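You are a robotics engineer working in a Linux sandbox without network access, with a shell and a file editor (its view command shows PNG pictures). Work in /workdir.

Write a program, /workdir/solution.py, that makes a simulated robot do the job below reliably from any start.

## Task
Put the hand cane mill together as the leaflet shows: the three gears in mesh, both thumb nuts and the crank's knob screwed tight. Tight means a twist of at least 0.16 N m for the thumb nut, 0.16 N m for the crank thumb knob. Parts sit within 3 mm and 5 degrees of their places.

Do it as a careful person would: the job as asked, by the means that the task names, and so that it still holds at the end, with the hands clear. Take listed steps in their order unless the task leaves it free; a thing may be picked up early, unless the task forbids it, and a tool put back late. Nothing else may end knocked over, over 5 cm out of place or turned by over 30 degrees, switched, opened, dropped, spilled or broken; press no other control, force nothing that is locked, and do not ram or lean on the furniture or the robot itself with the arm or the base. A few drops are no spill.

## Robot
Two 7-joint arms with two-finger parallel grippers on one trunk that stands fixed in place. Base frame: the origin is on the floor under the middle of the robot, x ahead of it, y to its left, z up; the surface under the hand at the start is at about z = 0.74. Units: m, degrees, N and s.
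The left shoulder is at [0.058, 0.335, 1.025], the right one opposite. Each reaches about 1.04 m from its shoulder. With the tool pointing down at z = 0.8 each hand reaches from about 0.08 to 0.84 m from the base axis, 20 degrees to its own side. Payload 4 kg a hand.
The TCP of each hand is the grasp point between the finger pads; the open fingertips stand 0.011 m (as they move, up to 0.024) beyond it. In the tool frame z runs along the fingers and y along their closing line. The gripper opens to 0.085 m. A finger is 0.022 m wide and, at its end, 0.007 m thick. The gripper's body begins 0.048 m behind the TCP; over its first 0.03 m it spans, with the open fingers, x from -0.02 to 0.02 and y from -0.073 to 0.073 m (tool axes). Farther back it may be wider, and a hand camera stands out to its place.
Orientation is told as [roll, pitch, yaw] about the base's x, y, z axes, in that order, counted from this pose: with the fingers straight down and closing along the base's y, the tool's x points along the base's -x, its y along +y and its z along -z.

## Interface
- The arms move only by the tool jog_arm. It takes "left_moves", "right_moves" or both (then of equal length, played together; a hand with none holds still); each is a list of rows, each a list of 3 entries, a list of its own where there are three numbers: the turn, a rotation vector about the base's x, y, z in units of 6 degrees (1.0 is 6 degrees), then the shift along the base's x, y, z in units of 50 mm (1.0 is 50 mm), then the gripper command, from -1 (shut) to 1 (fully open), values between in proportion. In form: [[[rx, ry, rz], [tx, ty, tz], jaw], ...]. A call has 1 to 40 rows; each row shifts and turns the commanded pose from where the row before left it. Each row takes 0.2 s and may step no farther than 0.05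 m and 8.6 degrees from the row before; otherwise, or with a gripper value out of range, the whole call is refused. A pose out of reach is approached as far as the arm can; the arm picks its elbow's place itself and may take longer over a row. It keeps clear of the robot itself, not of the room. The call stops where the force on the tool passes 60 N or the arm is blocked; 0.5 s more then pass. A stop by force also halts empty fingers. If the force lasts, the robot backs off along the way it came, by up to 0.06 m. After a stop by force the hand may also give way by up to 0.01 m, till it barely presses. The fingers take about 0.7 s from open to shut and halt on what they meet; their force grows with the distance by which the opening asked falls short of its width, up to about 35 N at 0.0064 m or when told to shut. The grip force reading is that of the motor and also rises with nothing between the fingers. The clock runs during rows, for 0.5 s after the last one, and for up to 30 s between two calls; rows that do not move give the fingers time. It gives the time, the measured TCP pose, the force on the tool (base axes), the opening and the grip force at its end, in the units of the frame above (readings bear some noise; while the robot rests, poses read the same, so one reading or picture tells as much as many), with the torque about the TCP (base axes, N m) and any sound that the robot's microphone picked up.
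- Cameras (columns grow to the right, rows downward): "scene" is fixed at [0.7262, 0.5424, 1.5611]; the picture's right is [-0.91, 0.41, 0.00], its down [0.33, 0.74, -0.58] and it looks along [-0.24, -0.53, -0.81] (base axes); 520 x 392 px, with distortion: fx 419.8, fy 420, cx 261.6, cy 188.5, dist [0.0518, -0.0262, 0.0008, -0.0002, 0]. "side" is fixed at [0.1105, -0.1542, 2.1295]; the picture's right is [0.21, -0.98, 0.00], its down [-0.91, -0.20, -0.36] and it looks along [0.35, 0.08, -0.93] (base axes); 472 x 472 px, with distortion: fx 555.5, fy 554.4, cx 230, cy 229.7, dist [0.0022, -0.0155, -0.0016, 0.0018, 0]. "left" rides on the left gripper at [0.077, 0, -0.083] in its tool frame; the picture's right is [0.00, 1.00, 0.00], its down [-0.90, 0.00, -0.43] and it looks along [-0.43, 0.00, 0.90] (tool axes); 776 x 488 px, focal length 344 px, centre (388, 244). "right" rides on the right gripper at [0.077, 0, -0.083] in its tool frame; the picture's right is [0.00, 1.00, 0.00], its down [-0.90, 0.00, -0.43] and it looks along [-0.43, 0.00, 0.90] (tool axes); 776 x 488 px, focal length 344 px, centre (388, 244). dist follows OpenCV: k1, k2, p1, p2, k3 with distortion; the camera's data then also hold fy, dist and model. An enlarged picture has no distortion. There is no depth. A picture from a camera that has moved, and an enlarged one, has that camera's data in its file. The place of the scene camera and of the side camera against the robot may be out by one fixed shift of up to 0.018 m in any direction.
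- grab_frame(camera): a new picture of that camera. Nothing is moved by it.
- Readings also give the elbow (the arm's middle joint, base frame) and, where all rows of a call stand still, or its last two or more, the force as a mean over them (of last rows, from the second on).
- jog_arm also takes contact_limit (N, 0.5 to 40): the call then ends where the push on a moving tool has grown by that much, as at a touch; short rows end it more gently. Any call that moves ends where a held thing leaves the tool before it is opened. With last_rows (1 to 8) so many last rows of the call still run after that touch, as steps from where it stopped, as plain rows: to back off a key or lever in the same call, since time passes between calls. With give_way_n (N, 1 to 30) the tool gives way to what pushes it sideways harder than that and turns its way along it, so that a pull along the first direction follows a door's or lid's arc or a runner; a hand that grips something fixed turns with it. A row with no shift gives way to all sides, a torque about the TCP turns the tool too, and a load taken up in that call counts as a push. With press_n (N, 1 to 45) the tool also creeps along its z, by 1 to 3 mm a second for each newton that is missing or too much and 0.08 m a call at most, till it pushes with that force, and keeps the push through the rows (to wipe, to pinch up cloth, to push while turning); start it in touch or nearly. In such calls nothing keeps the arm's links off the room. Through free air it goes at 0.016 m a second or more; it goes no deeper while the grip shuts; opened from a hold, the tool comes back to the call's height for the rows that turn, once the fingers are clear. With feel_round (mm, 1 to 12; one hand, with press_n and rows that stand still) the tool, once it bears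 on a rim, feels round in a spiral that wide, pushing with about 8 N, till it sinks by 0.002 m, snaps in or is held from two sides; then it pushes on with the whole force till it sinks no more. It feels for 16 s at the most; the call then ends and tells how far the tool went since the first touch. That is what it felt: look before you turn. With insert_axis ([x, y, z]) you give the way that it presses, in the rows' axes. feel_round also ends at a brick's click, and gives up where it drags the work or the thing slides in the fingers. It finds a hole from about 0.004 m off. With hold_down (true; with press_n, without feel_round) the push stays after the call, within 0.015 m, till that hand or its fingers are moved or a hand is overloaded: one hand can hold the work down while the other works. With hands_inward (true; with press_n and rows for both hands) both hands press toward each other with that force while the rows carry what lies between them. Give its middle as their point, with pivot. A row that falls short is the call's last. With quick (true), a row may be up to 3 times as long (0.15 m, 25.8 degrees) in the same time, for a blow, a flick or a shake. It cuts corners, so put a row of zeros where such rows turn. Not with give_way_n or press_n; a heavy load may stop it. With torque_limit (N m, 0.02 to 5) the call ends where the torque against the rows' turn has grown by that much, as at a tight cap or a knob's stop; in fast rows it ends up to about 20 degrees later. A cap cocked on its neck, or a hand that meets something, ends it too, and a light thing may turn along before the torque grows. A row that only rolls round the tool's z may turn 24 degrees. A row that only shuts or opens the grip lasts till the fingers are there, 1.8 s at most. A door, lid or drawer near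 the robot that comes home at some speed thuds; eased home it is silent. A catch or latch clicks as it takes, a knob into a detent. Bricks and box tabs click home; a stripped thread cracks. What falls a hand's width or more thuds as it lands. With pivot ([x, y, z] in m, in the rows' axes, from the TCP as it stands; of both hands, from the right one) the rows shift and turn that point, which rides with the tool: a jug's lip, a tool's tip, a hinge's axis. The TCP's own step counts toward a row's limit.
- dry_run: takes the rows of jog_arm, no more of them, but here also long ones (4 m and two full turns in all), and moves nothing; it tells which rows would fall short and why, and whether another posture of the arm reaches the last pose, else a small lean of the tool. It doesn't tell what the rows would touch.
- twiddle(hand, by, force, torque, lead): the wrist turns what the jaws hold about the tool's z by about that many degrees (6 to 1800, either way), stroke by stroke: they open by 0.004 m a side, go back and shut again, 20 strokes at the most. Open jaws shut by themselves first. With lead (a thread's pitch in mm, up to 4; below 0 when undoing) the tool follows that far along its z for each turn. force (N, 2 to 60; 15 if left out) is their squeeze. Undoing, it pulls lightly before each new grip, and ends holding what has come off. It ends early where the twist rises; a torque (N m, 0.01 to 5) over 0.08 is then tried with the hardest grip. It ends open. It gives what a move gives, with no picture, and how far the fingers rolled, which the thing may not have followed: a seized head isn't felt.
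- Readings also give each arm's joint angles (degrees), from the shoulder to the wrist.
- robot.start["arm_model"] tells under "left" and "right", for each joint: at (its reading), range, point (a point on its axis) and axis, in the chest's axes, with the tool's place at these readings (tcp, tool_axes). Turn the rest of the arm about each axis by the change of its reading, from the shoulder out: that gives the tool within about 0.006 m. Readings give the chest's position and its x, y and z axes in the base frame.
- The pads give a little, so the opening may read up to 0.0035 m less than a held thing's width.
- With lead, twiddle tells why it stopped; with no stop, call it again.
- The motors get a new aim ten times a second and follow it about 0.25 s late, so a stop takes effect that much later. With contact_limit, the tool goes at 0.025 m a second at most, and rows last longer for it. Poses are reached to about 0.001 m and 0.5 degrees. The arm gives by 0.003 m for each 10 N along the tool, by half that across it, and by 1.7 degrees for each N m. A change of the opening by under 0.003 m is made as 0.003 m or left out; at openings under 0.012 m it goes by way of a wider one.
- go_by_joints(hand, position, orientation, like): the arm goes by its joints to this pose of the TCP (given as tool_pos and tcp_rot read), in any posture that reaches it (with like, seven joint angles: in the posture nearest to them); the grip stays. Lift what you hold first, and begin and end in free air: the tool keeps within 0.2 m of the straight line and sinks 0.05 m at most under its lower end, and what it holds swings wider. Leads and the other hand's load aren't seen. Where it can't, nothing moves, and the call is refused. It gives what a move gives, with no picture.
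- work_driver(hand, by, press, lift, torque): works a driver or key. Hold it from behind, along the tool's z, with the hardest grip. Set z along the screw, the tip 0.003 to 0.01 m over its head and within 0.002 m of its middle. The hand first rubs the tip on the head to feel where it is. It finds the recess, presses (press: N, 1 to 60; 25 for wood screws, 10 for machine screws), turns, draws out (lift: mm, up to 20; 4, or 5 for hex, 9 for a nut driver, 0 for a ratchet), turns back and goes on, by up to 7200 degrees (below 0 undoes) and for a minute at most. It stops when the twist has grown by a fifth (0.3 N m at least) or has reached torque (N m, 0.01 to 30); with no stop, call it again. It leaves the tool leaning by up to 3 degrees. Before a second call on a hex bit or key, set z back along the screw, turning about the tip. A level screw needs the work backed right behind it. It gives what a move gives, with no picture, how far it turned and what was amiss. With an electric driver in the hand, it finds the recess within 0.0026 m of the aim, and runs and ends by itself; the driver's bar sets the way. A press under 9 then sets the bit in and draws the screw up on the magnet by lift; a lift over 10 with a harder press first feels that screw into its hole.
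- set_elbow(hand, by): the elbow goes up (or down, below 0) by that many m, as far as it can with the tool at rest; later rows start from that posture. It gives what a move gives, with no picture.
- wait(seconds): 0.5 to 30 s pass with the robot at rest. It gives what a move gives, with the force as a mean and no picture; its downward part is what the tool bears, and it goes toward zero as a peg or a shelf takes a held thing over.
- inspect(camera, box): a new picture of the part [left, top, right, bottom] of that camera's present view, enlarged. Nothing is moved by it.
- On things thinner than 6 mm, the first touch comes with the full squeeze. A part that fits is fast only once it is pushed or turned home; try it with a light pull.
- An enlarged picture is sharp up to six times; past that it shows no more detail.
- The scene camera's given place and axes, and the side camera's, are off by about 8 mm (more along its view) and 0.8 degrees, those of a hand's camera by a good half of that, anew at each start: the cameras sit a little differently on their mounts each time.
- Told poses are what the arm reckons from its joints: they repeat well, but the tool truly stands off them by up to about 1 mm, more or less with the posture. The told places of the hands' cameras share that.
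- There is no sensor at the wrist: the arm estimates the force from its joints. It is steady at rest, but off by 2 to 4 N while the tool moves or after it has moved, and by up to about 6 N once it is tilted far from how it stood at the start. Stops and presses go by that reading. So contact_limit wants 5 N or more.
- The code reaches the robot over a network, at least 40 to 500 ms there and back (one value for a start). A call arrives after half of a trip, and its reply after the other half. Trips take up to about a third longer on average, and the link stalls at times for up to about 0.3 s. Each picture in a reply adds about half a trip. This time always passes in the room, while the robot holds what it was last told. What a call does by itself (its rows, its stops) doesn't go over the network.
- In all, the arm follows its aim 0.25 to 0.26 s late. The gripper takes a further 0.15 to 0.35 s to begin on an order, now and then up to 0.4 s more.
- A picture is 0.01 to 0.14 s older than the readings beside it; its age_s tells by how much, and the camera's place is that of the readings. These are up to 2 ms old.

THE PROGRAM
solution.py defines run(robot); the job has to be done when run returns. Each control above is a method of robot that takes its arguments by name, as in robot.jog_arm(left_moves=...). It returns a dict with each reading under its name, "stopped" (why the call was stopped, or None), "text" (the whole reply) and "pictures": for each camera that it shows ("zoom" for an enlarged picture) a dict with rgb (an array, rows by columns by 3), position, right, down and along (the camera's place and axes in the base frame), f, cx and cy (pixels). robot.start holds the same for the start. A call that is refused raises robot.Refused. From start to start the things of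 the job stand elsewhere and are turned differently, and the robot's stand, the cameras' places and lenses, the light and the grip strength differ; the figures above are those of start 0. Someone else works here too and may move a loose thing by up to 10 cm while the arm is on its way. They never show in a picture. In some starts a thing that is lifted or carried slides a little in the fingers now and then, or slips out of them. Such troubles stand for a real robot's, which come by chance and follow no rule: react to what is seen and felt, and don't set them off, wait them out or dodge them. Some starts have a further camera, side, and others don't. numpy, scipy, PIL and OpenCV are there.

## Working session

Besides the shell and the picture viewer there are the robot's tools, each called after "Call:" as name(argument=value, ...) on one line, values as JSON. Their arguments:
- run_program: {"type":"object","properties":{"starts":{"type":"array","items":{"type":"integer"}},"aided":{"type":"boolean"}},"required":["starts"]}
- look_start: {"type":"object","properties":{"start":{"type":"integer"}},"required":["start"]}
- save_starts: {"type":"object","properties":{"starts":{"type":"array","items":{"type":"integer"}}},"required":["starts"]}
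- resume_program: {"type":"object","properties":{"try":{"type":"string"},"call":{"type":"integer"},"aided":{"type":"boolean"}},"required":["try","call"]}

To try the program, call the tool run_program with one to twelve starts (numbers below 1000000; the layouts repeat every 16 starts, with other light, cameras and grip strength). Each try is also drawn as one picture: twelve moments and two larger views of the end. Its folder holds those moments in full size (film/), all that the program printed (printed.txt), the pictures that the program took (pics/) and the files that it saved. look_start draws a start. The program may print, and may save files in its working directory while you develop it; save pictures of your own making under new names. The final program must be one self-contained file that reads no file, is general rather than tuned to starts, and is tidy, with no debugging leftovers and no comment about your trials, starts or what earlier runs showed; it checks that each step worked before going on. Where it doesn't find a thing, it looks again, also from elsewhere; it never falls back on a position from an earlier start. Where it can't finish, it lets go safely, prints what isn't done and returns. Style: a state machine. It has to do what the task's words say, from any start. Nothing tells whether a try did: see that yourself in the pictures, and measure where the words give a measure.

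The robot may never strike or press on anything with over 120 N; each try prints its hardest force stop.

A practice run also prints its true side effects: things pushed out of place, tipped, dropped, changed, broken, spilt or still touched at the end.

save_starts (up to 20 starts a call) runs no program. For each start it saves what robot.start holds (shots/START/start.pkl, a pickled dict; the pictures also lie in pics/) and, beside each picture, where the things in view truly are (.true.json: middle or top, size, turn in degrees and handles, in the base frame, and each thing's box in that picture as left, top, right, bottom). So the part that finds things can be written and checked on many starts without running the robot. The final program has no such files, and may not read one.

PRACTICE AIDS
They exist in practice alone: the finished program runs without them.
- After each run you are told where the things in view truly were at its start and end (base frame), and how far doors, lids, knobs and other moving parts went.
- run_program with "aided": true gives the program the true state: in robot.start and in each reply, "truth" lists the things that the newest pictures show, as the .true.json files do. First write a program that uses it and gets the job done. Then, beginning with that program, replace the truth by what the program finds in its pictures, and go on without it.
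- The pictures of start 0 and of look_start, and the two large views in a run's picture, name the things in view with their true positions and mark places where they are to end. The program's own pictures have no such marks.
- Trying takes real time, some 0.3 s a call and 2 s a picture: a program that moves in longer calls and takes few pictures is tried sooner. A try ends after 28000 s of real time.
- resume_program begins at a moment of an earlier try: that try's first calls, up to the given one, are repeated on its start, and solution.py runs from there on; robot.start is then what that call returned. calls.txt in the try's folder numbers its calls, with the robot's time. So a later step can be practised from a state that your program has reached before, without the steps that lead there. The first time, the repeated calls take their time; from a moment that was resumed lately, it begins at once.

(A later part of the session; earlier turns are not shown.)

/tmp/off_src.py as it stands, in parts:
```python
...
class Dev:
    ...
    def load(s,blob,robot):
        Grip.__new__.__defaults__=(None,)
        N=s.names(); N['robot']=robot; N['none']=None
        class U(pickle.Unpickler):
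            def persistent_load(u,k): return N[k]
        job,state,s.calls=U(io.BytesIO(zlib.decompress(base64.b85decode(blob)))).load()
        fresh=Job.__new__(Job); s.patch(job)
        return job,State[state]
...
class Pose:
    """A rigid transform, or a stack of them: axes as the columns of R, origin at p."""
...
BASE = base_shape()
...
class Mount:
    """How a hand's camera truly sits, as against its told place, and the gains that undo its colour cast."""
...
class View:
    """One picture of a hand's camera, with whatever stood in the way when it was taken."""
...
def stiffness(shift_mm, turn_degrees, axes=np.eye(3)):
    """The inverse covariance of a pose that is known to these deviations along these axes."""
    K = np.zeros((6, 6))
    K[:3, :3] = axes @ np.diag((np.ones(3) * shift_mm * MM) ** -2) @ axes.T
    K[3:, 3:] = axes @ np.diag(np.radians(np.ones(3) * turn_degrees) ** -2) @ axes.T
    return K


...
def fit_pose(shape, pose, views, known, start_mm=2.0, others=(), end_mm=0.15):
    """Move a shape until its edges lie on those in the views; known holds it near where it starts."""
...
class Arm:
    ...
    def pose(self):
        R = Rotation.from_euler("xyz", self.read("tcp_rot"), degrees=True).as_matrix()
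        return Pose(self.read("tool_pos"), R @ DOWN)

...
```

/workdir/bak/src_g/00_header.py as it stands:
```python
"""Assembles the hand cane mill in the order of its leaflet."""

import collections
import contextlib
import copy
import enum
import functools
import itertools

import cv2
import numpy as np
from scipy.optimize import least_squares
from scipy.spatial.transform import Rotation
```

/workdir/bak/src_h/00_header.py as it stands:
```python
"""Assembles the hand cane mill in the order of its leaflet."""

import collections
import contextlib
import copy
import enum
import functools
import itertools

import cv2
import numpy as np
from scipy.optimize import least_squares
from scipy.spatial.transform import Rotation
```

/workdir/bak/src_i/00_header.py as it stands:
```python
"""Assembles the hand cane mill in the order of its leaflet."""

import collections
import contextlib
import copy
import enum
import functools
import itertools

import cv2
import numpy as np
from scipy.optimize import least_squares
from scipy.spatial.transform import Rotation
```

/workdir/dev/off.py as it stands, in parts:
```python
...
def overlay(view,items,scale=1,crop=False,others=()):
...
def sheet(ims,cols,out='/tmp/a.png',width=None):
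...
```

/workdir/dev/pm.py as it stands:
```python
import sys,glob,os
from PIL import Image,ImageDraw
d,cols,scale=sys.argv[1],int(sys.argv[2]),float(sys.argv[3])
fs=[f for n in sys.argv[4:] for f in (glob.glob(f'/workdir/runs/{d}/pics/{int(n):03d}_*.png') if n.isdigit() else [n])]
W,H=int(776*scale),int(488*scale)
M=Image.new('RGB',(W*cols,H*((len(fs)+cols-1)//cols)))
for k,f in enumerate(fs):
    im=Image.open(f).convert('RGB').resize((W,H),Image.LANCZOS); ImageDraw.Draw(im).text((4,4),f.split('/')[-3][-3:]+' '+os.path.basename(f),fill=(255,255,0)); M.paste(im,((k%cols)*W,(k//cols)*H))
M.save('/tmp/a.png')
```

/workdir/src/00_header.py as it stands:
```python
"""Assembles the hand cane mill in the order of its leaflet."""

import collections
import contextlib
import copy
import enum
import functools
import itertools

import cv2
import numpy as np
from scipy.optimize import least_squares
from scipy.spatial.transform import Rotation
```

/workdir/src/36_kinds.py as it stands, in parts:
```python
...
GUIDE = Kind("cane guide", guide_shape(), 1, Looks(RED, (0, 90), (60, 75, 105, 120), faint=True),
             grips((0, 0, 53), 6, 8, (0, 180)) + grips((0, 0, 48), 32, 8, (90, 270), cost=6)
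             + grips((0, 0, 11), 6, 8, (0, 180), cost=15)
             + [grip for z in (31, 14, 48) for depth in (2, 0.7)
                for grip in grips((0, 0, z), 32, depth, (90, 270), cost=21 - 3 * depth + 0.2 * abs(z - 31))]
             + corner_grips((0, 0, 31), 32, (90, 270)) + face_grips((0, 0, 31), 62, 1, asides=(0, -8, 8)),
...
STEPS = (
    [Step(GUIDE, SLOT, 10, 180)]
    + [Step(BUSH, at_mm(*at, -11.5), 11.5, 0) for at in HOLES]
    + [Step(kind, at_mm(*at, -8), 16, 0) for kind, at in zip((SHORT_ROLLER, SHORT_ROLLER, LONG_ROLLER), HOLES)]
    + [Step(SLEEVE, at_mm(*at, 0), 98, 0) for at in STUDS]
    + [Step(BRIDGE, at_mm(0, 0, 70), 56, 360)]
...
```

View /tmp/a.png

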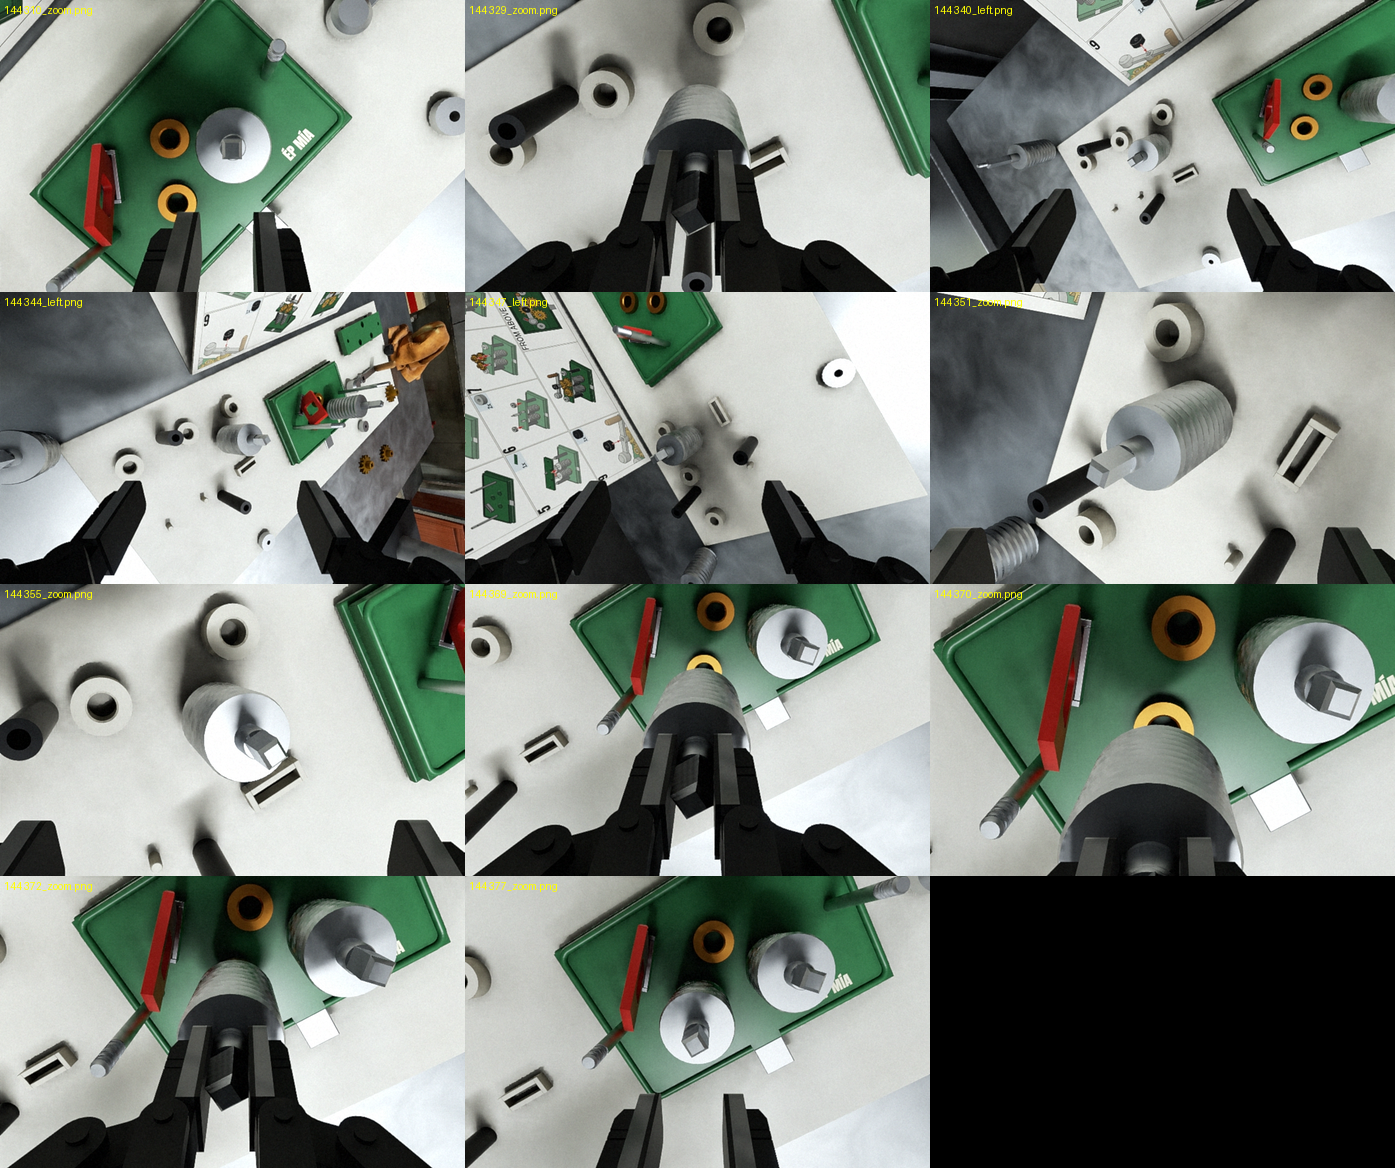

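```bash
cd /workdir; python3 dev/pm.py 030_start144 3 0.6 396 399 400 402 410 414 417 424 441 452 476 491; sed -n '372,392p' runs/030_start144/calls.txt | tr '\n' ';'
```

```text
372 563.5 s dry_run;373 566.5 s jog_arm;374 566.5 s inspect;375 566.6 s dry_run;376 571.0 s jog_arm;377 571.0 s inspect;378 572.5 s dry_run;379 578.5 s jog_arm;380 579.2 s jog_arm;381 579.4 s dry_run;382 585.1 s jog_arm;383 585.2 s inspect;384 585.3 s grab_frame;385 585.4 s dry_run;386 590.3 s jog_arm;387 590.4 s inspect;388 590.5 s grab_frame;389 593.4 s jog_arm;390 593.5 s dry_run;391 596.5 s jog_arm;392 596.5 s inspect;
```

View /tmp/a.png

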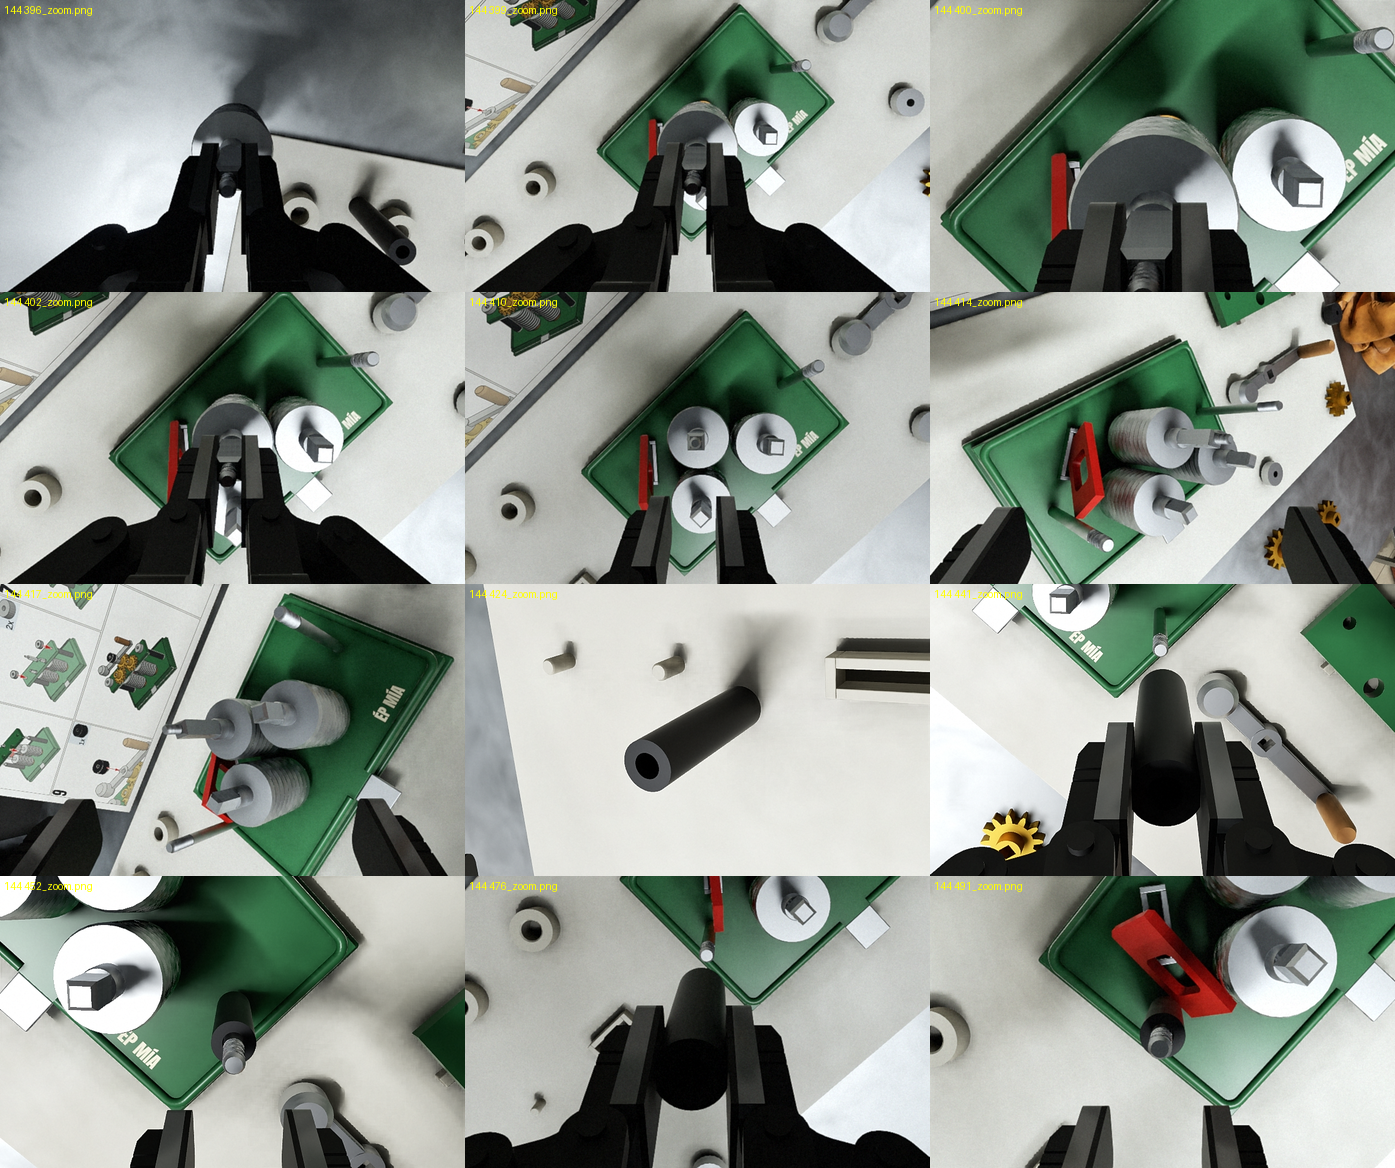

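```bash
cd /workdir/dev; cat ../runs/030_start144/pics/414_zoom.json | head -c 900; echo; cat > t72.py <<'EOF'
from off import *
import sys
def pic(run,n):
    f=glob.glob(f'/workdir/runs/{run}/pics/{n:03d}_*.png')[0]; j=json.load(open(f[:-3]+'json')); j['rgb']=np.array(Image.open(f).convert('RGB')); return j
base=Pose((0.679,-0.1295,0.7697))
ims=[]
for n in (143,166,191,275,310,377,410,414,417,477,479,491):
    v=View(pic('030_start144',n),Mount())
    fit=fit_pose(BASE,base,[v],stiffness(4,1),5); fit=fit_pose(BASE,fit.pose,[v],stiffness(4,1),1.5)
    seat=fit.pose@STEPS[0].seat
    im=overlay(v,[(GUIDE.shape,seat)],2,True)
    s=400/max(im.shape[:2]); im=cv2.resize(im,None,fx=s,fy=s); cv2.putText(im,str(n),(4,22),0,.75,(255,255,0),2); ims.append(im)
sheet(ims,4)
EOF
python3 t72.py
```

```text
{"position": [0.7683, -0.0051, 1.0344], "right": [-0.4034, -0.7117, 0.575], "down": [-0.8699, 0.4933, 0.0005], "along": [-0.284, -0.5, -0.8181], "f": 569.0, "cx": 408.2, "cy": 240.9, "age_s": 0.072}
```

View /tmp/a.png

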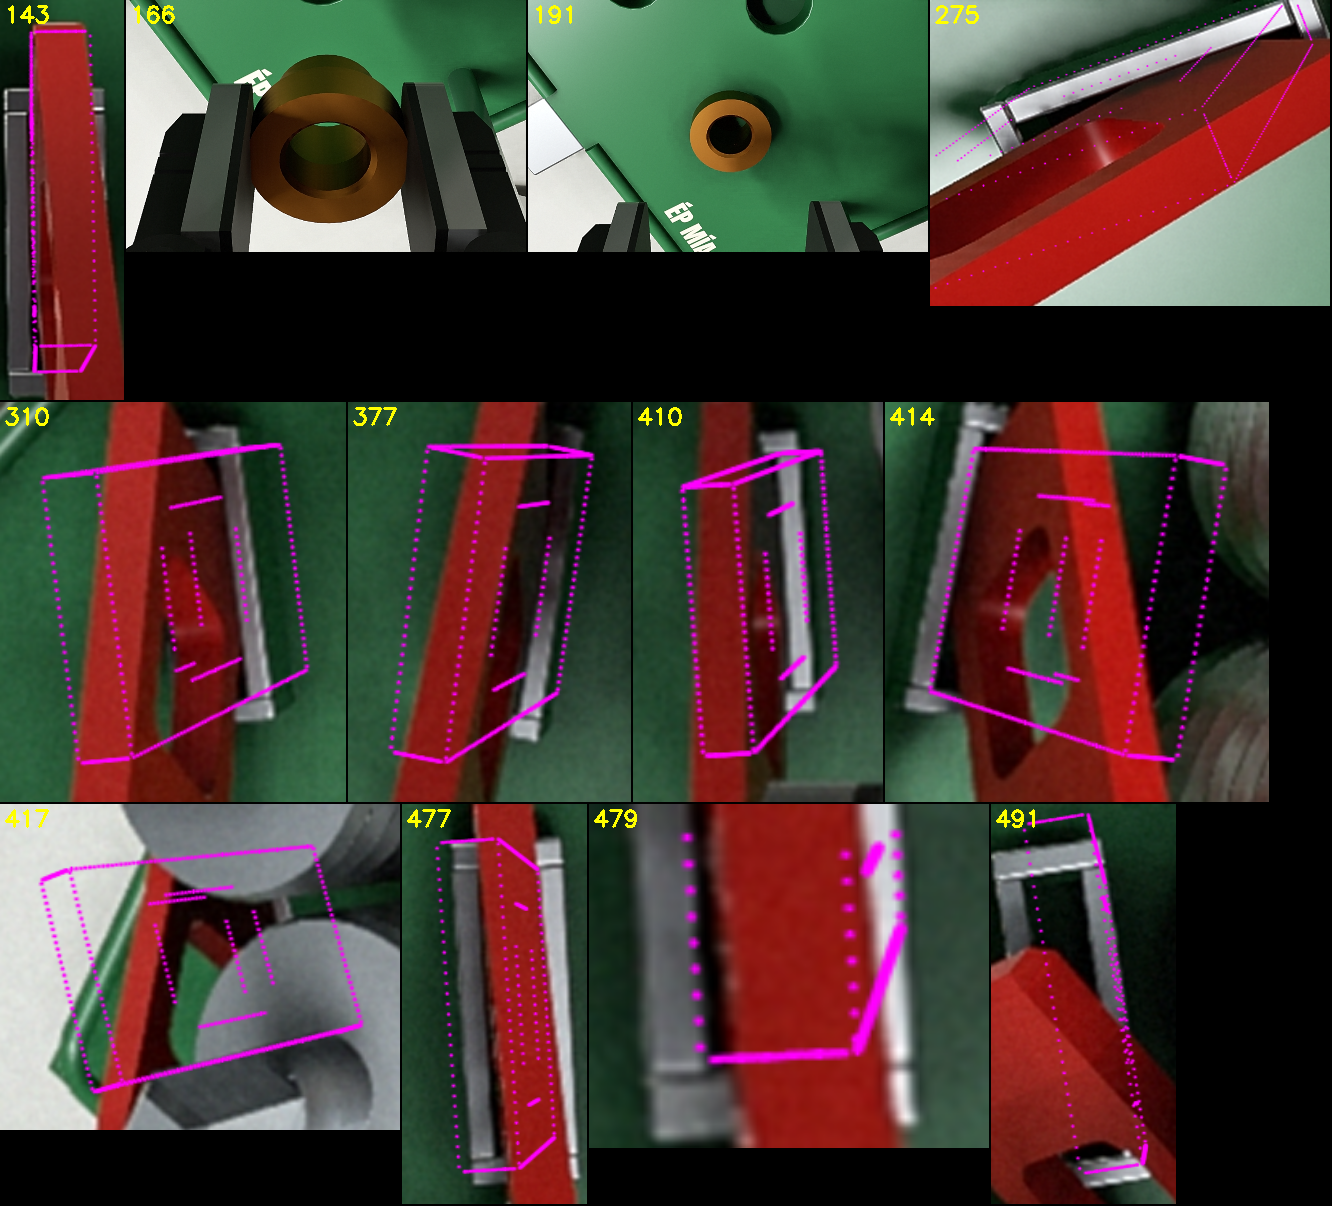

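```bash
cd /workdir; python3 dev/pm.py 030_start144 3 0.6 107 111 117 123 128 134 135 137 143; sed -n '100,146p' runs/030_start144/calls.txt | tr '\n' ';'; grep -n "def guide_shape" -A16 src/20_shapes.py
```

```text
100 176.1 s jog_arm;101 177.3 s jog_arm;102 179.0 s jog_arm;103 179.1 s inspect;104 179.4 s dry_run;105 188.0 s jog_arm;106 188.7 s jog_arm;107 188.8 s inspect;108 190.1 s jog_arm;109 191.2 s jog_arm;110 192.6 s jog_arm;111 192.7 s dry_run;112 195.0 s jog_arm;113 195.1 s inspect;114 195.3 s inspect;115 196.9 s jog_arm;116 196.9 s inspect;117 198.2 s jog_arm;118 199.8 s jog_arm;119 201.7 s jog_arm;120 204.0 s jog_arm;121 204.1 s inspect;122 207.4 s jog_arm;123 207.6 s dry_run;124 211.9 s jog_arm;125 212.0 s inspect;126 212.1 s grab_frame;127 212.2 s dry_run;128 215.9 s jog_arm;129 216.0 s inspect;130 216.1 s grab_frame;131 220.1 s jog_arm;132 220.2 s dry_run;133 222.9 s jog_arm;134 223.0 s inspect;135 224.7 s jog_arm;136 227.2 s jog_arm;137 228.6 s jog_arm;138 230.3 s jog_arm;139 230.4 s inspect;140 230.8 s dry_run;141 235.5 s jog_arm;142 235.6 s inspect;143 235.7 s inspect;144 237.3 s jog_arm;145 237.4 s inspect;146 238.7 s jog_arm;28:def guide_shape():
29-    s = Shape(1.0)
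30-    s.block((-16, 16), (-3, 3), (0, 62))
31-    s.spacing = 0.2
32-    for x, z in itertools.product((-16, 16), (0, 62)):
33-        s.line((x, -2.5, z), (x, 2.5, z))
34-    s.spacing = 1.0
35-    s.voids.append(Block((-10.5, 10.5), (-3.1, 3.1), (21.3, 46.3)))
36-    for y in (-3, 3):
37-        for x in (-10.5, 10.5):
38-            s.line((x, y, 25), (x, y, 42.5))
39-        for z in (21.3, 46.3):
40-            s.line((-6.5, y, z), (6.5, y, z))
41-    return s
42-
43-
44-def bush_shape():
```

View /tmp/a.png

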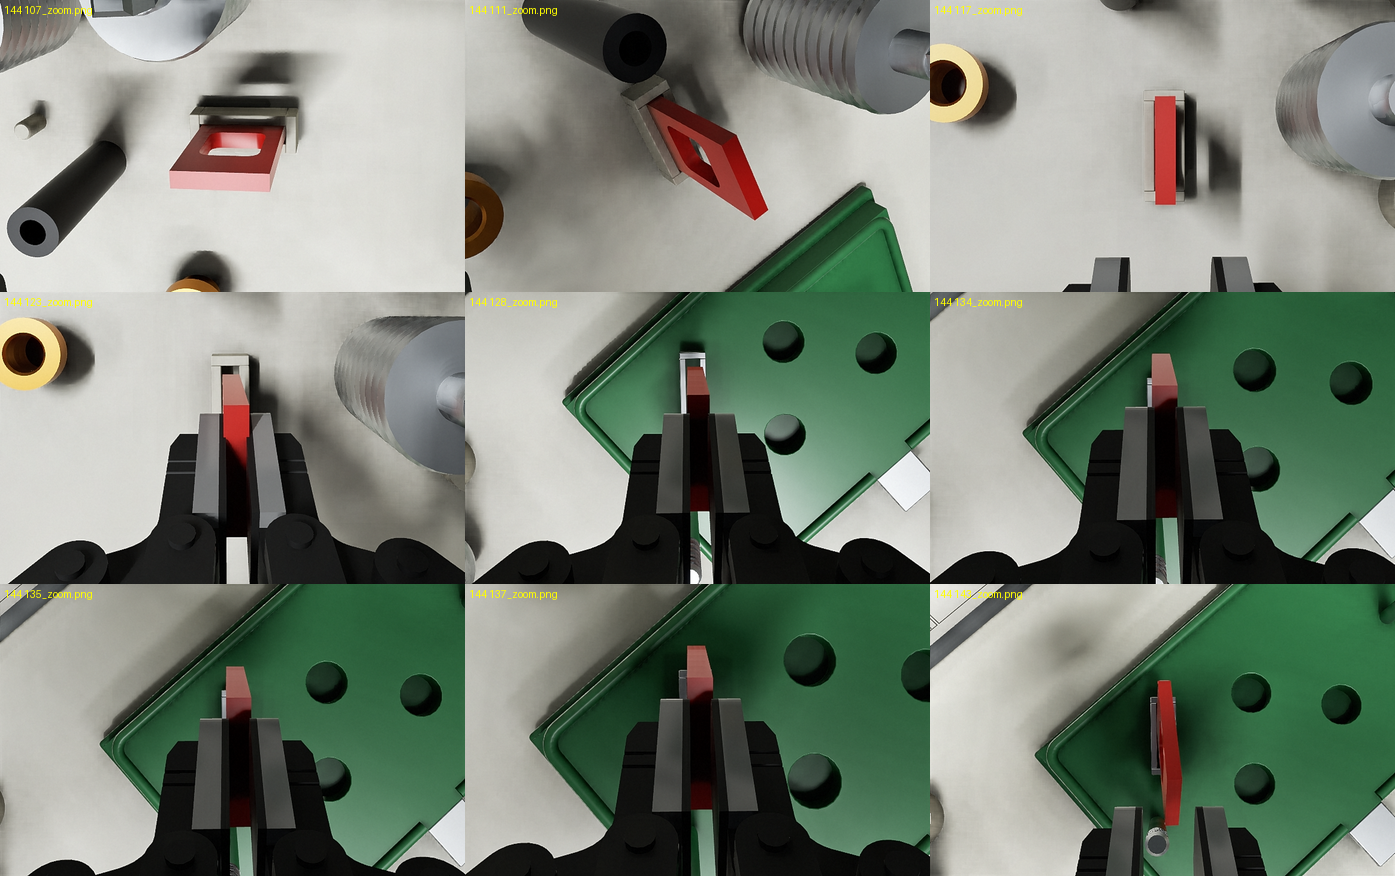

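```bash
cd /workdir; python3 dev/pm.py x 4 0.45 $(for d in runs/030_start*; do ls /workdir/$d/pics/*zoom.png | sort -V | tail -1; done); cat dev/rp.py
```

```text
# offline replay from the pictures of a run
from off import *
EYE=Pose((0.077,0,-0.083),nearest_rotation(np.column_stack([[0,1,0],[-0.9,0,-0.43],[-0.43,0,0.9]])))
def pics(run):
    fs=[os.path.basename(f)[:-4] for f in glob.glob(f'/workdir/runs/{run}/pics/*.png') if '/000_' not in f]
    return sorted(fs,key=lambda n:int(n.split('_')[0]))
def view(run,name,mount,width=85):
    j=json.load(open(f'/workdir/runs/{run}/pics/{name}.json')); j['rgb']=np.array(Image.open(f'/workdir/runs/{run}/pics/{name}.png').convert('RGB'))
    v=View(j,mount); v.tool=v.told@EYE.inverse(); v.blockers=[(fingers_shape(width),v.tool)]; v.name=name
    return v
def explore(run):
    names=pics(run); v=view(run,names[0],Mount())
    poses=[Pose((.62,-.17,.77),turn_z(yaw)) for yaw in range(-12,12,3)]
    pl=best_placings([EdgeMap(v,0.4,2.5*MM)],BASE,poses,grid_shifts(0.24,0.005),3,0.03)
    fit=max((sight_base(v,p) for _,p in pl),key=lambda f:f.support); base=Pose((*fit.pose.p[:2],.77),turn_z(fit.pose.yaw))
    k=1; views=[]; mounts={}; bias={}
    for side in('right','left'):
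        m=mounts[side]=Mount(); z=[]; c=Calibration(m,base)
        while names[k].endswith('zoom'): z.append(names[k]); k+=1
        for n in z[1:]:
            w=view(run,n,m); c.note_base(w,sight_base(w,base),CLOSE_SIGHT)
        c.solve(); v=view(run,z[0],m,55); c.note_pads(v,v.tool,55.6); c.solve()
        taken=[view(run,n,m) for n in names[k:k+(9 if side=='right' else 6)]]; k+=len(taken); c.refine(taken); c.balance(taken)
        if side=='right': base=c.base
        bias[side]=c.base.p-base.p; views+=[w.shifted(-bias[side]) for w in taken]
    return base,views,mounts,bias,names[k:]
if __name__=='__main__':
  for run in sys.argv[2:]:
    print(run); base,views,mounts,bias,rest=explore(run)
    if sys.argv[1]=='find':
        scene=Scene(base); scene.clutter=[find_leaflet(scene,views),*find_cloths(scene,views)]
        find_parts(scene,views,FAINT)
        sheet([overlay(v,[(t.shape,t.pose) for t in scene.parts+scene.clutter]) for v in views],4,width=1800)
```

View /tmp/a.png

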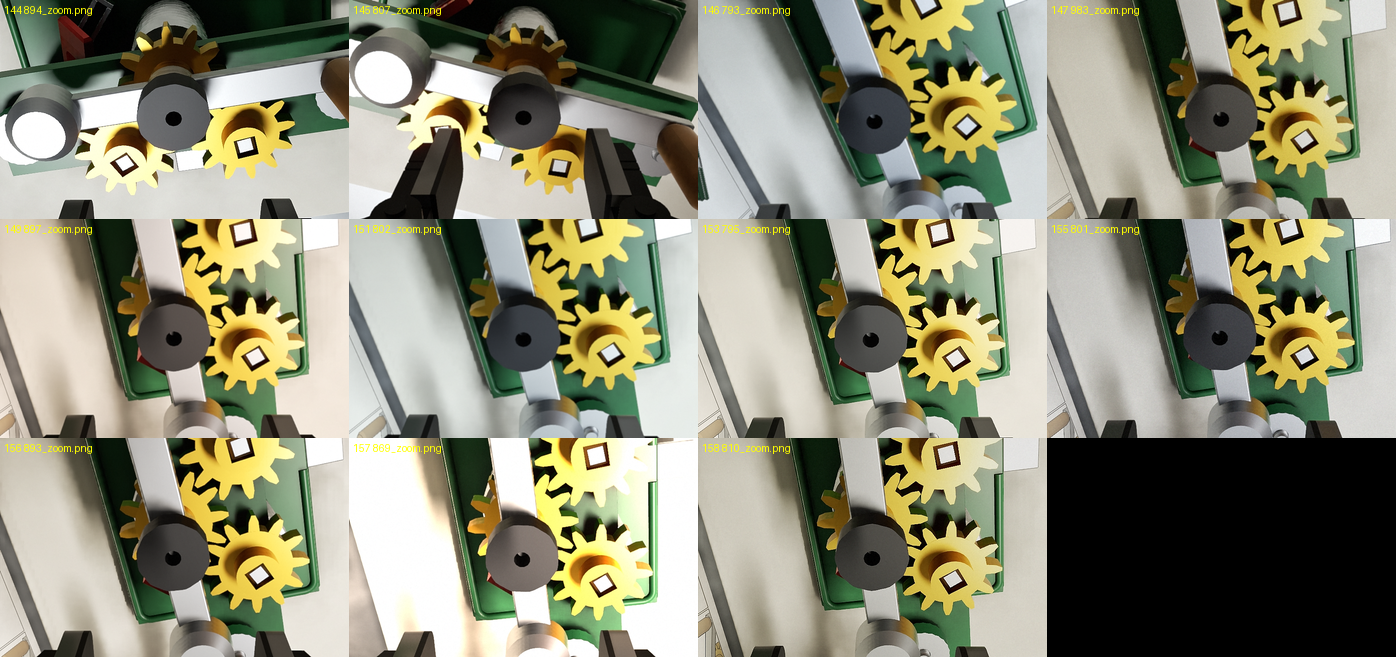

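```bash
cd /workdir; cat src/48_finding.py
```

```text
# ---------------------------------------------------------------- finding the parts

LOOSE = stiffness((4, 4, 2), (5, 5, 10))
MOST_OVERLAP = 4 * MM
SURE, FAINT = 0.42, 0.27
Finding = collections.namedtuple("Finding", "score evidence kind pose")


def resting(shape, R):
    """The shape turned by R, with its lowest point level with the origin and its middle above it."""
    return Pose((*(-R @ shape.middle)[:2], -(shape.skin @ R[2]).min()), R)


@functools.lru_cache(maxsize=None)
def attitudes(kind, tilt, spins=(0,), spacing=3.5 * MM):
    """The part resting at this tilt in all headings, its ends that far apart from one to the next."""
    step = np.degrees(spacing / kind.shape.radius)
    if tilt % 180:
        headings = np.linspace(0, 360, int(360 * np.sin(np.radians(tilt)) ** 0.5 / step), endpoint=False)
        turns = [turn_z(a) @ turn((1, 0, 0), tilt) @ turn_z(b) for a in headings for b in spins]
    else:
        spins = np.arange(0, kind.period, step) if kind.period > 90 else spins
        turns = [turn((1, 0, 0), tilt) @ turn_z(spin) for spin in spins]
    return [resting(kind.shape, R) for R in turns]


def lying(kind):
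    return [attitudes(kind, tilt, kind.looks.spins) for tilt in kind.looks.rests]


def leaning(kind):
    return [attitudes(kind, tilt, kind.looks.spins) for tilt in kind.looks.leans]


def tumbled(kind):
    """However the part may have come to rest after a fall, against the mill or on it."""
    step = max(9, int(np.degrees(5 * MM / kind.shape.radius)))
    if kind.period <= 90:
        return [attitudes(kind, tilt, kind.looks.spins[::2]) for tilt in range(step, 176, step)]
    last = 176 if kind is GUIDE else 120 if kind is CRANK else 80
    return [attitudes(kind, tilt, (spin,), 5 * MM)
            for tilt in range(step, last, step) for spin in range(0, kind.period, 30)]


def footings(scene, top, step, slack, near=None):
    """A grid of the places on a top that are within slack of lying open, all or those near = (spot, radius)."""
    x, y = np.meshgrid(np.arange(*top.x, step / MM), np.arange(*top.y, step / MM))
    spots = scene.base(np.column_stack([x.ravel(), y.ravel(), np.full(x.size, top.z)]) * MM)
    if near:
        spots = spots[np.linalg.norm((spots - near[0])[:, :2], axis=1) < near[1]]
    probes = [(0, 0, 3 * MM)] + [(*turn_z(a)[0, :2] * slack, 3 * MM) for a in range(0, 360, 90)]
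    return spots[np.any([scene.depth(spots + probe, scene.fixed[:3]) < 0 for probe in probes], 0)]


def likely_poses(scene, kind, maps, ways, step, near):
    """Poses in which the part's edges and colour roughly agree with the pictures, with their scores."""
    found = []
    for top in scene.tops():
        grid = footings(scene, top, step, 0.7 * kind.shape.radius, near)
        for poses in ways(kind) if len(grid) else ():
            rise = poses[0](kind.shape.middle)
            seeing = np.array([m.lookup(m.free, grid + rise) for m in maps])
            blobs = sum(m.lookup(m.blobs(kind.looks.tint), grid + rise) / 100 for m in maps)
            likely = np.flatnonzero(blobs > 0.45 * np.maximum(seeing.sum(0), 1))
            likely = likely[scene.depth(grid[likely] + rise, scene.things()) < 0]
            tiles = np.floor((grid[likely, :2] - (near[0][:2] - near[1] if near else 0)) / 0.06) @ (1, 1000)
            for tile in np.unique(tiles):
                members = likely[tiles == tile]
                centre = grid[members].mean(0)
                watching = [m for m, share in zip(maps, seeing[:, members].mean(1)) if share > 0.3]
                watching.sort(key=lambda m: np.linalg.norm(m.view.camera.p - centre))
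                found += best_placings(watching[:5], kind.shape, [pose.shifted(centre) for pose in poses],
                                       grid[members] - centre, 2, 3 * step)
    return sorted(found, key=lambda entry: -entry[0])


def colour_share(kind, pose, views, others):
    P, matches = pose(kind.shape.flesh), [np.zeros(1)]
    for view in views:
        u, v = view.project(P[view.shows(P, others)]).round().astype(int).T
        matches.append(kind.looks.tint.match(view.hsv[v, u]))
    return float(np.concatenate(matches).mean())


def at_rest(scene, kind, pose):
    """The pose made exact, if it is nearly one in which the part lies on a level top."""
    tilt = min(kind.looks.rests, key=lambda rest: abs(rest - pose.tilt))
    if abs(tilt - pose.tilt) > np.degrees(1.5 * MM / kind.shape.radius) + 1:
        return None
    axis = unit(pose.axis * [1, 1, 0]) * np.sin(np.radians(tilt)) + UP * np.cos(np.radians(tilt))
    pose = pose.turned(shortest_turn(pose.axis, axis), pose(kind.shape.middle))
    bottom = pose(kind.shape.skin)[:, 2].min() - scene.base.p[2]
    gap = min((top.z * MM - bottom for top in scene.tops()), key=abs)
    return pose.raised(gap) if abs(gap) < 3 * MM else None


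def judge(scene, kind, pose, views, end_mm):
    """Fit a likely pose closely, and rate it by its edges, its colour and the room that it has."""
    others, middle = scene.occluders(), pose(kind.shape.middle)
    views = sorted((view for view in views if view.shows(pose(kind.shape.flesh)).mean() > 0.3),
                   key=lambda view: np.linalg.norm(view.camera.p - middle))[:5]
    edges = [view.tinted(kind.looks.edge_tint) for view in views]
    fit = fit_pose(kind.shape, pose, edges, LOOSE, 2.0, others, end_mm=end_mm)
    rest = at_rest(scene, kind, fit.pose)
    if rest:
        fit = fit_pose(kind.shape, rest, edges, RESTING, 0.8, others, end_mm=end_mm)
    score = (max(min(fit.support, fit.weakest / 0.8) - (0 if rest else 0.03), 0)
             * min(1, 0.1 + 1.5 * colour_share(kind, fit.pose, views, others))
             * min(1, 0.4 + 0.3 * sum(view.shows(fit.pose(kind.shape.flesh), others).mean() for view in views))
             * min(1, fit.count / 60) * np.interp(scene.overlap(kind, fit.pose), (MM, MOST_OVERLAP), (1, 0.5), right=0))
    return Finding(score, (score - 0.2) * fit.count, kind, fit.pose)


def findings(scene, kind, maps, ways, step, count, near=None, end_mm=0.5):
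    """The likeliest few poses, several to a place, fitted closely."""
    chosen, most_rivals = [], count if near and near[1] < FAR else 6 if ways is tumbled else 3
    for _, pose in likely_poses(scene, kind, maps, ways, step, near):
        middle = pose(kind.shape.middle)
        rivals = [other for other in chosen if np.linalg.norm(other(kind.shape.middle) - middle) < 20 * MM]
        if len(chosen) < count and len(rivals) < most_rivals:
            chosen.append(pose)
    return [judge(scene, kind, pose, [m.view for m in maps], end_mm) for pose in chosen]


def find_leaflet(scene, views):
    """The leaflet on its stand behind the board; where it doesn't show, all that room counts as taken."""
    maps = [EdgeMap(view, 0.33, 2.5 * MM) for view in views]
    found = []
    for corner, x, y in itertools.product(LEAFLET_CORNERS, (188, 252, 316), range(-128, 129, 64)):
        poses = [scene.base @ at_mm(x, y, TABLE_TOP.z, yaw) for yaw in range(-36, 37, 2)]
        found += best_placings(maps, corner, poses, grid_shifts(32 * MM, 4 * MM), 3, 12 * MM)
    fits = [fit_pose(LEAFLET, pose, views, stiffness((5, 5, 0.3), (0.1, 0.1, 2)), 5, end_mm=0.8)
            for _, pose in sorted(found, key=lambda entry: -entry[0])[:16]]
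    fit = max(fits, key=lambda fit: fit.support)
    DEV.log('leaflet', fit.support, scene.base.local(fit.pose.p) * 1000, fit.pose.yaw)  #DEV
    return Thing(LEAFLET, fit.pose, 5) if fit.support > 0.45 else Thing(BACKGROUND, scene.base, 5)


def find_cloths(scene, views):
    """Boxes round the orange patches on the table that are too large for a part."""
    x, y = np.meshgrid(np.arange(*TABLE_TOP.x, 5), np.arange(TABLE_TOP.y[0] - 100, TABLE_TOP.y[1], 5))
    grid = np.column_stack([x.ravel(), y.ravel(), np.full(x.size, TABLE_TOP.z + 15)])
    P, votes, seeing = scene.base(grid * MM), np.zeros(len(grid)), np.zeros(len(grid))
    for view in views:
        seen = view.shows(P)
        u, v = view.project(P[seen]).round().astype(int).T
        votes[seen] += ORANGE.match(view.hsv[v, u])
        seeing += seen
    mask = (votes > 0.5 * np.maximum(seeing, 1)).reshape(x.shape).astype(np.uint8)
    mask = cv2.morphologyEx(cv2.morphologyEx(mask, cv2.MORPH_CLOSE, np.ones((3, 3))), cv2.MORPH_OPEN, np.ones((7, 7)))
    count, labels = cv2.connectedComponents(mask)
    cloths = []
    for patch in (grid[labels.ravel() == label, :2] for label in range(1, count)):
        if len(patch) * 5 * 5 > 80 * 80:
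            middle, (length, width), yaw = cv2.minAreaRect(patch.astype(np.float32))
            shape = box_shape((-length / 2, length / 2), (-width / 2, width / 2), (0, 50))
            cloths.append(Thing(shape, scene.base @ at_mm(*middle, TABLE_TOP.z, yaw), 1))
            DEV.log('cloth', np.array(middle), length, width, yaw)  #DEV
    return cloths


def sort_rollers(scene, views):
    """Call that one of the loose rollers long which the long shape suits best."""
    def gain(part):
        rest = scene.without(part)
        return np.diff([judge(rest, kind, part.pose, views, 0.5).evidence for kind in (SHORT_ROLLER, LONG_ROLLER)])[0]

    for long in scene.loose(LONG_ROLLER):
        long.trade_kinds(max([long] + scene.loose(SHORT_ROLLER), key=gain))


def adopt(scene, found, least):
    """Take the best findings for the missing parts, as far as they are rated above least and have room."""
    for score, _, kind, pose in sorted(found, key=lambda finding: -finding.score):
        if score > least and scene.missing(kind) and scene.overlap(kind, pose) < MOST_OVERLAP:
            scene.parts.append(Part(kind, pose))
            DEV.log('found', kind.name, score, pose(kind.shape.middle) * 1000, 'tilt', pose.tilt)  #DEV


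def find_parts(scene, views, least, near=None):
    """Add those of the missing parts that are rated above least, and return all the findings.

    near = (spot, radius) searches only there, but harder.
    """
    def doubted(finding):
        middle = finding.pose(finding.kind.shape.middle)
        refuted = sum(np.linalg.norm(part.middle - middle) < 8 * MM for part in scene.vacated)
        return finding._replace(score=finding.score * 0.75 ** refuted)

    maps, signs = [EdgeMap(view, view.camera.p[2] - TABLE_HEIGHT, 1.4 * MM) for view in views], []
    for family in FAMILIES:
        found = []
        for ways in (lying, leaning, tumbled) if near else (lying, leaning):
            for kind in filter(scene.missing, family):
                step = 4 * MM if kind.shape.radius > 50 * MM else 3 * MM
                count = 3 * scene.missing(kind) + (12 if ways is tumbled else 5)
                found += map(doubted, findings(scene, kind, maps, ways, step, count, near))
                DEV.log('  search', kind.name, ways.__name__, np.array(sorted((f.score for f in found), reverse=True)[:10]), 'cpu %.0f' % (time.process_time() - DEV.t0))  #DEV
            adopt(scene, found, SURE)
        adopt(scene, found, least)
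        signs += found
    sort_rollers(scene, views)
    return signs


def forget_absent(scene, views):
    """Forget the loose parts that the views should show but don't, and tell whether there were any."""
    absent = []
    for part in scene.loose(*KINDS):
        others = scene.occluders(part)
        clear = [view for view in views if view.shows(part.pose(part.shape.flesh), others).mean() > 0.8
                 and np.linalg.norm(view.camera.p - part.middle) < 0.45]
        if len(clear) > 1:
            edges = [view.tinted(part.kind.looks.edge_tint) for view in clear]
            fit = fit_pose(part.shape, part.pose, edges, stiffness(1.5, 2), 1.5, others, end_mm=0.5)
            if fit.support < 0.2 or colour_share(part.kind, fit.pose, clear, others) < 0.2:
                absent.append(part)
                DEV.log('absent', part.kind.name, part.middle * 1000, fit.support, colour_share(part.kind, fit.pose, clear, others))  #DEV
    for part in absent:
        scene.forget(part)
    return bool(absent)


def with_square(finding, kind, views, others):
    """The finding as a part of this kind, turned to where its square shows and rated by that square."""
    pose, known = finding.pose, stiffness(0.3, (0.1, 0.1, 0.3 if kind is GEAR else 8), finding.pose.R)
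    fits = [fit_pose(SQUARES[kind], pose.spun(spin), views, known, 0.8, others)
            for spin in range(0, 90, 30 if kind is GEAR else 10)]
    best = max(fits, key=lambda fit: fit.support)
    DEV.log('   squares', kind.name, np.array([f.support for f in fits]))  #DEV
    return Finding(finding.score, best.support, kind, pose.spun(Pose(R=pose.R.T @ best.pose.R).yaw))


def end_for_end(pose, height):
    return pose @ Pose(2 * height * MM * UP, turn((1, 0, 0), 180))


def identify(scene, part, views):
    """What lies where the part is thought to be, and exactly how, by close views of that place."""
    scene, family = scene.without(part), next(family for family in FAMILIES if part.kind in family)
    maps = [EdgeMap(view, np.linalg.norm(view.camera.p - part.middle), 0.8 * MM) for view in views]
    near = part.middle, (18 if part.kind in ROLLERS else 9) * MM
    found = [judge(scene, kind, part.pose, views, 0.2) for kind in family]
    for ways in lying, leaning, tumbled:
        if ways is not tumbled or max(finding.score for finding in found) < 0.55:
            for kind in family:
                found += findings(scene, kind, maps, ways, 1.8 * MM, 4, near, 0.2)
    enough = 0.9 * max(finding.score for finding in found)
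    best = max((finding for finding in found if finding.score >= enough), key=lambda finding: finding.evidence)
    DEV.log('   identify', ' | '.join('%s %.2f %.0f t%.0f' % (f.kind.name[0], f.score, f.evidence, f.pose.tilt) for f in sorted(found, key=lambda f: -f.score)[:7]))  #DEV
    if best.kind in SQUARES:
        ways = [best]
        if best.kind in ROLLERS and 25 < best.pose.tilt < 155:
            ways.append(judge(scene, SHORT_ROLLER, end_for_end(best.pose, 46), views, 0.2))
        best = max((with_square(way, kind, views, scene.occluders()) for way in ways for kind in family),
                   key=lambda finding: finding.evidence + finding.score + 0.04 * (finding.kind is part.kind))
    if best.kind is SLEEVE and dot(best.pose.axis, UP - 0.5 * unit(best.pose.p * [1, 1, 0])) < 0:
        best = best._replace(pose=end_for_end(best.pose, 35))
    return best
```

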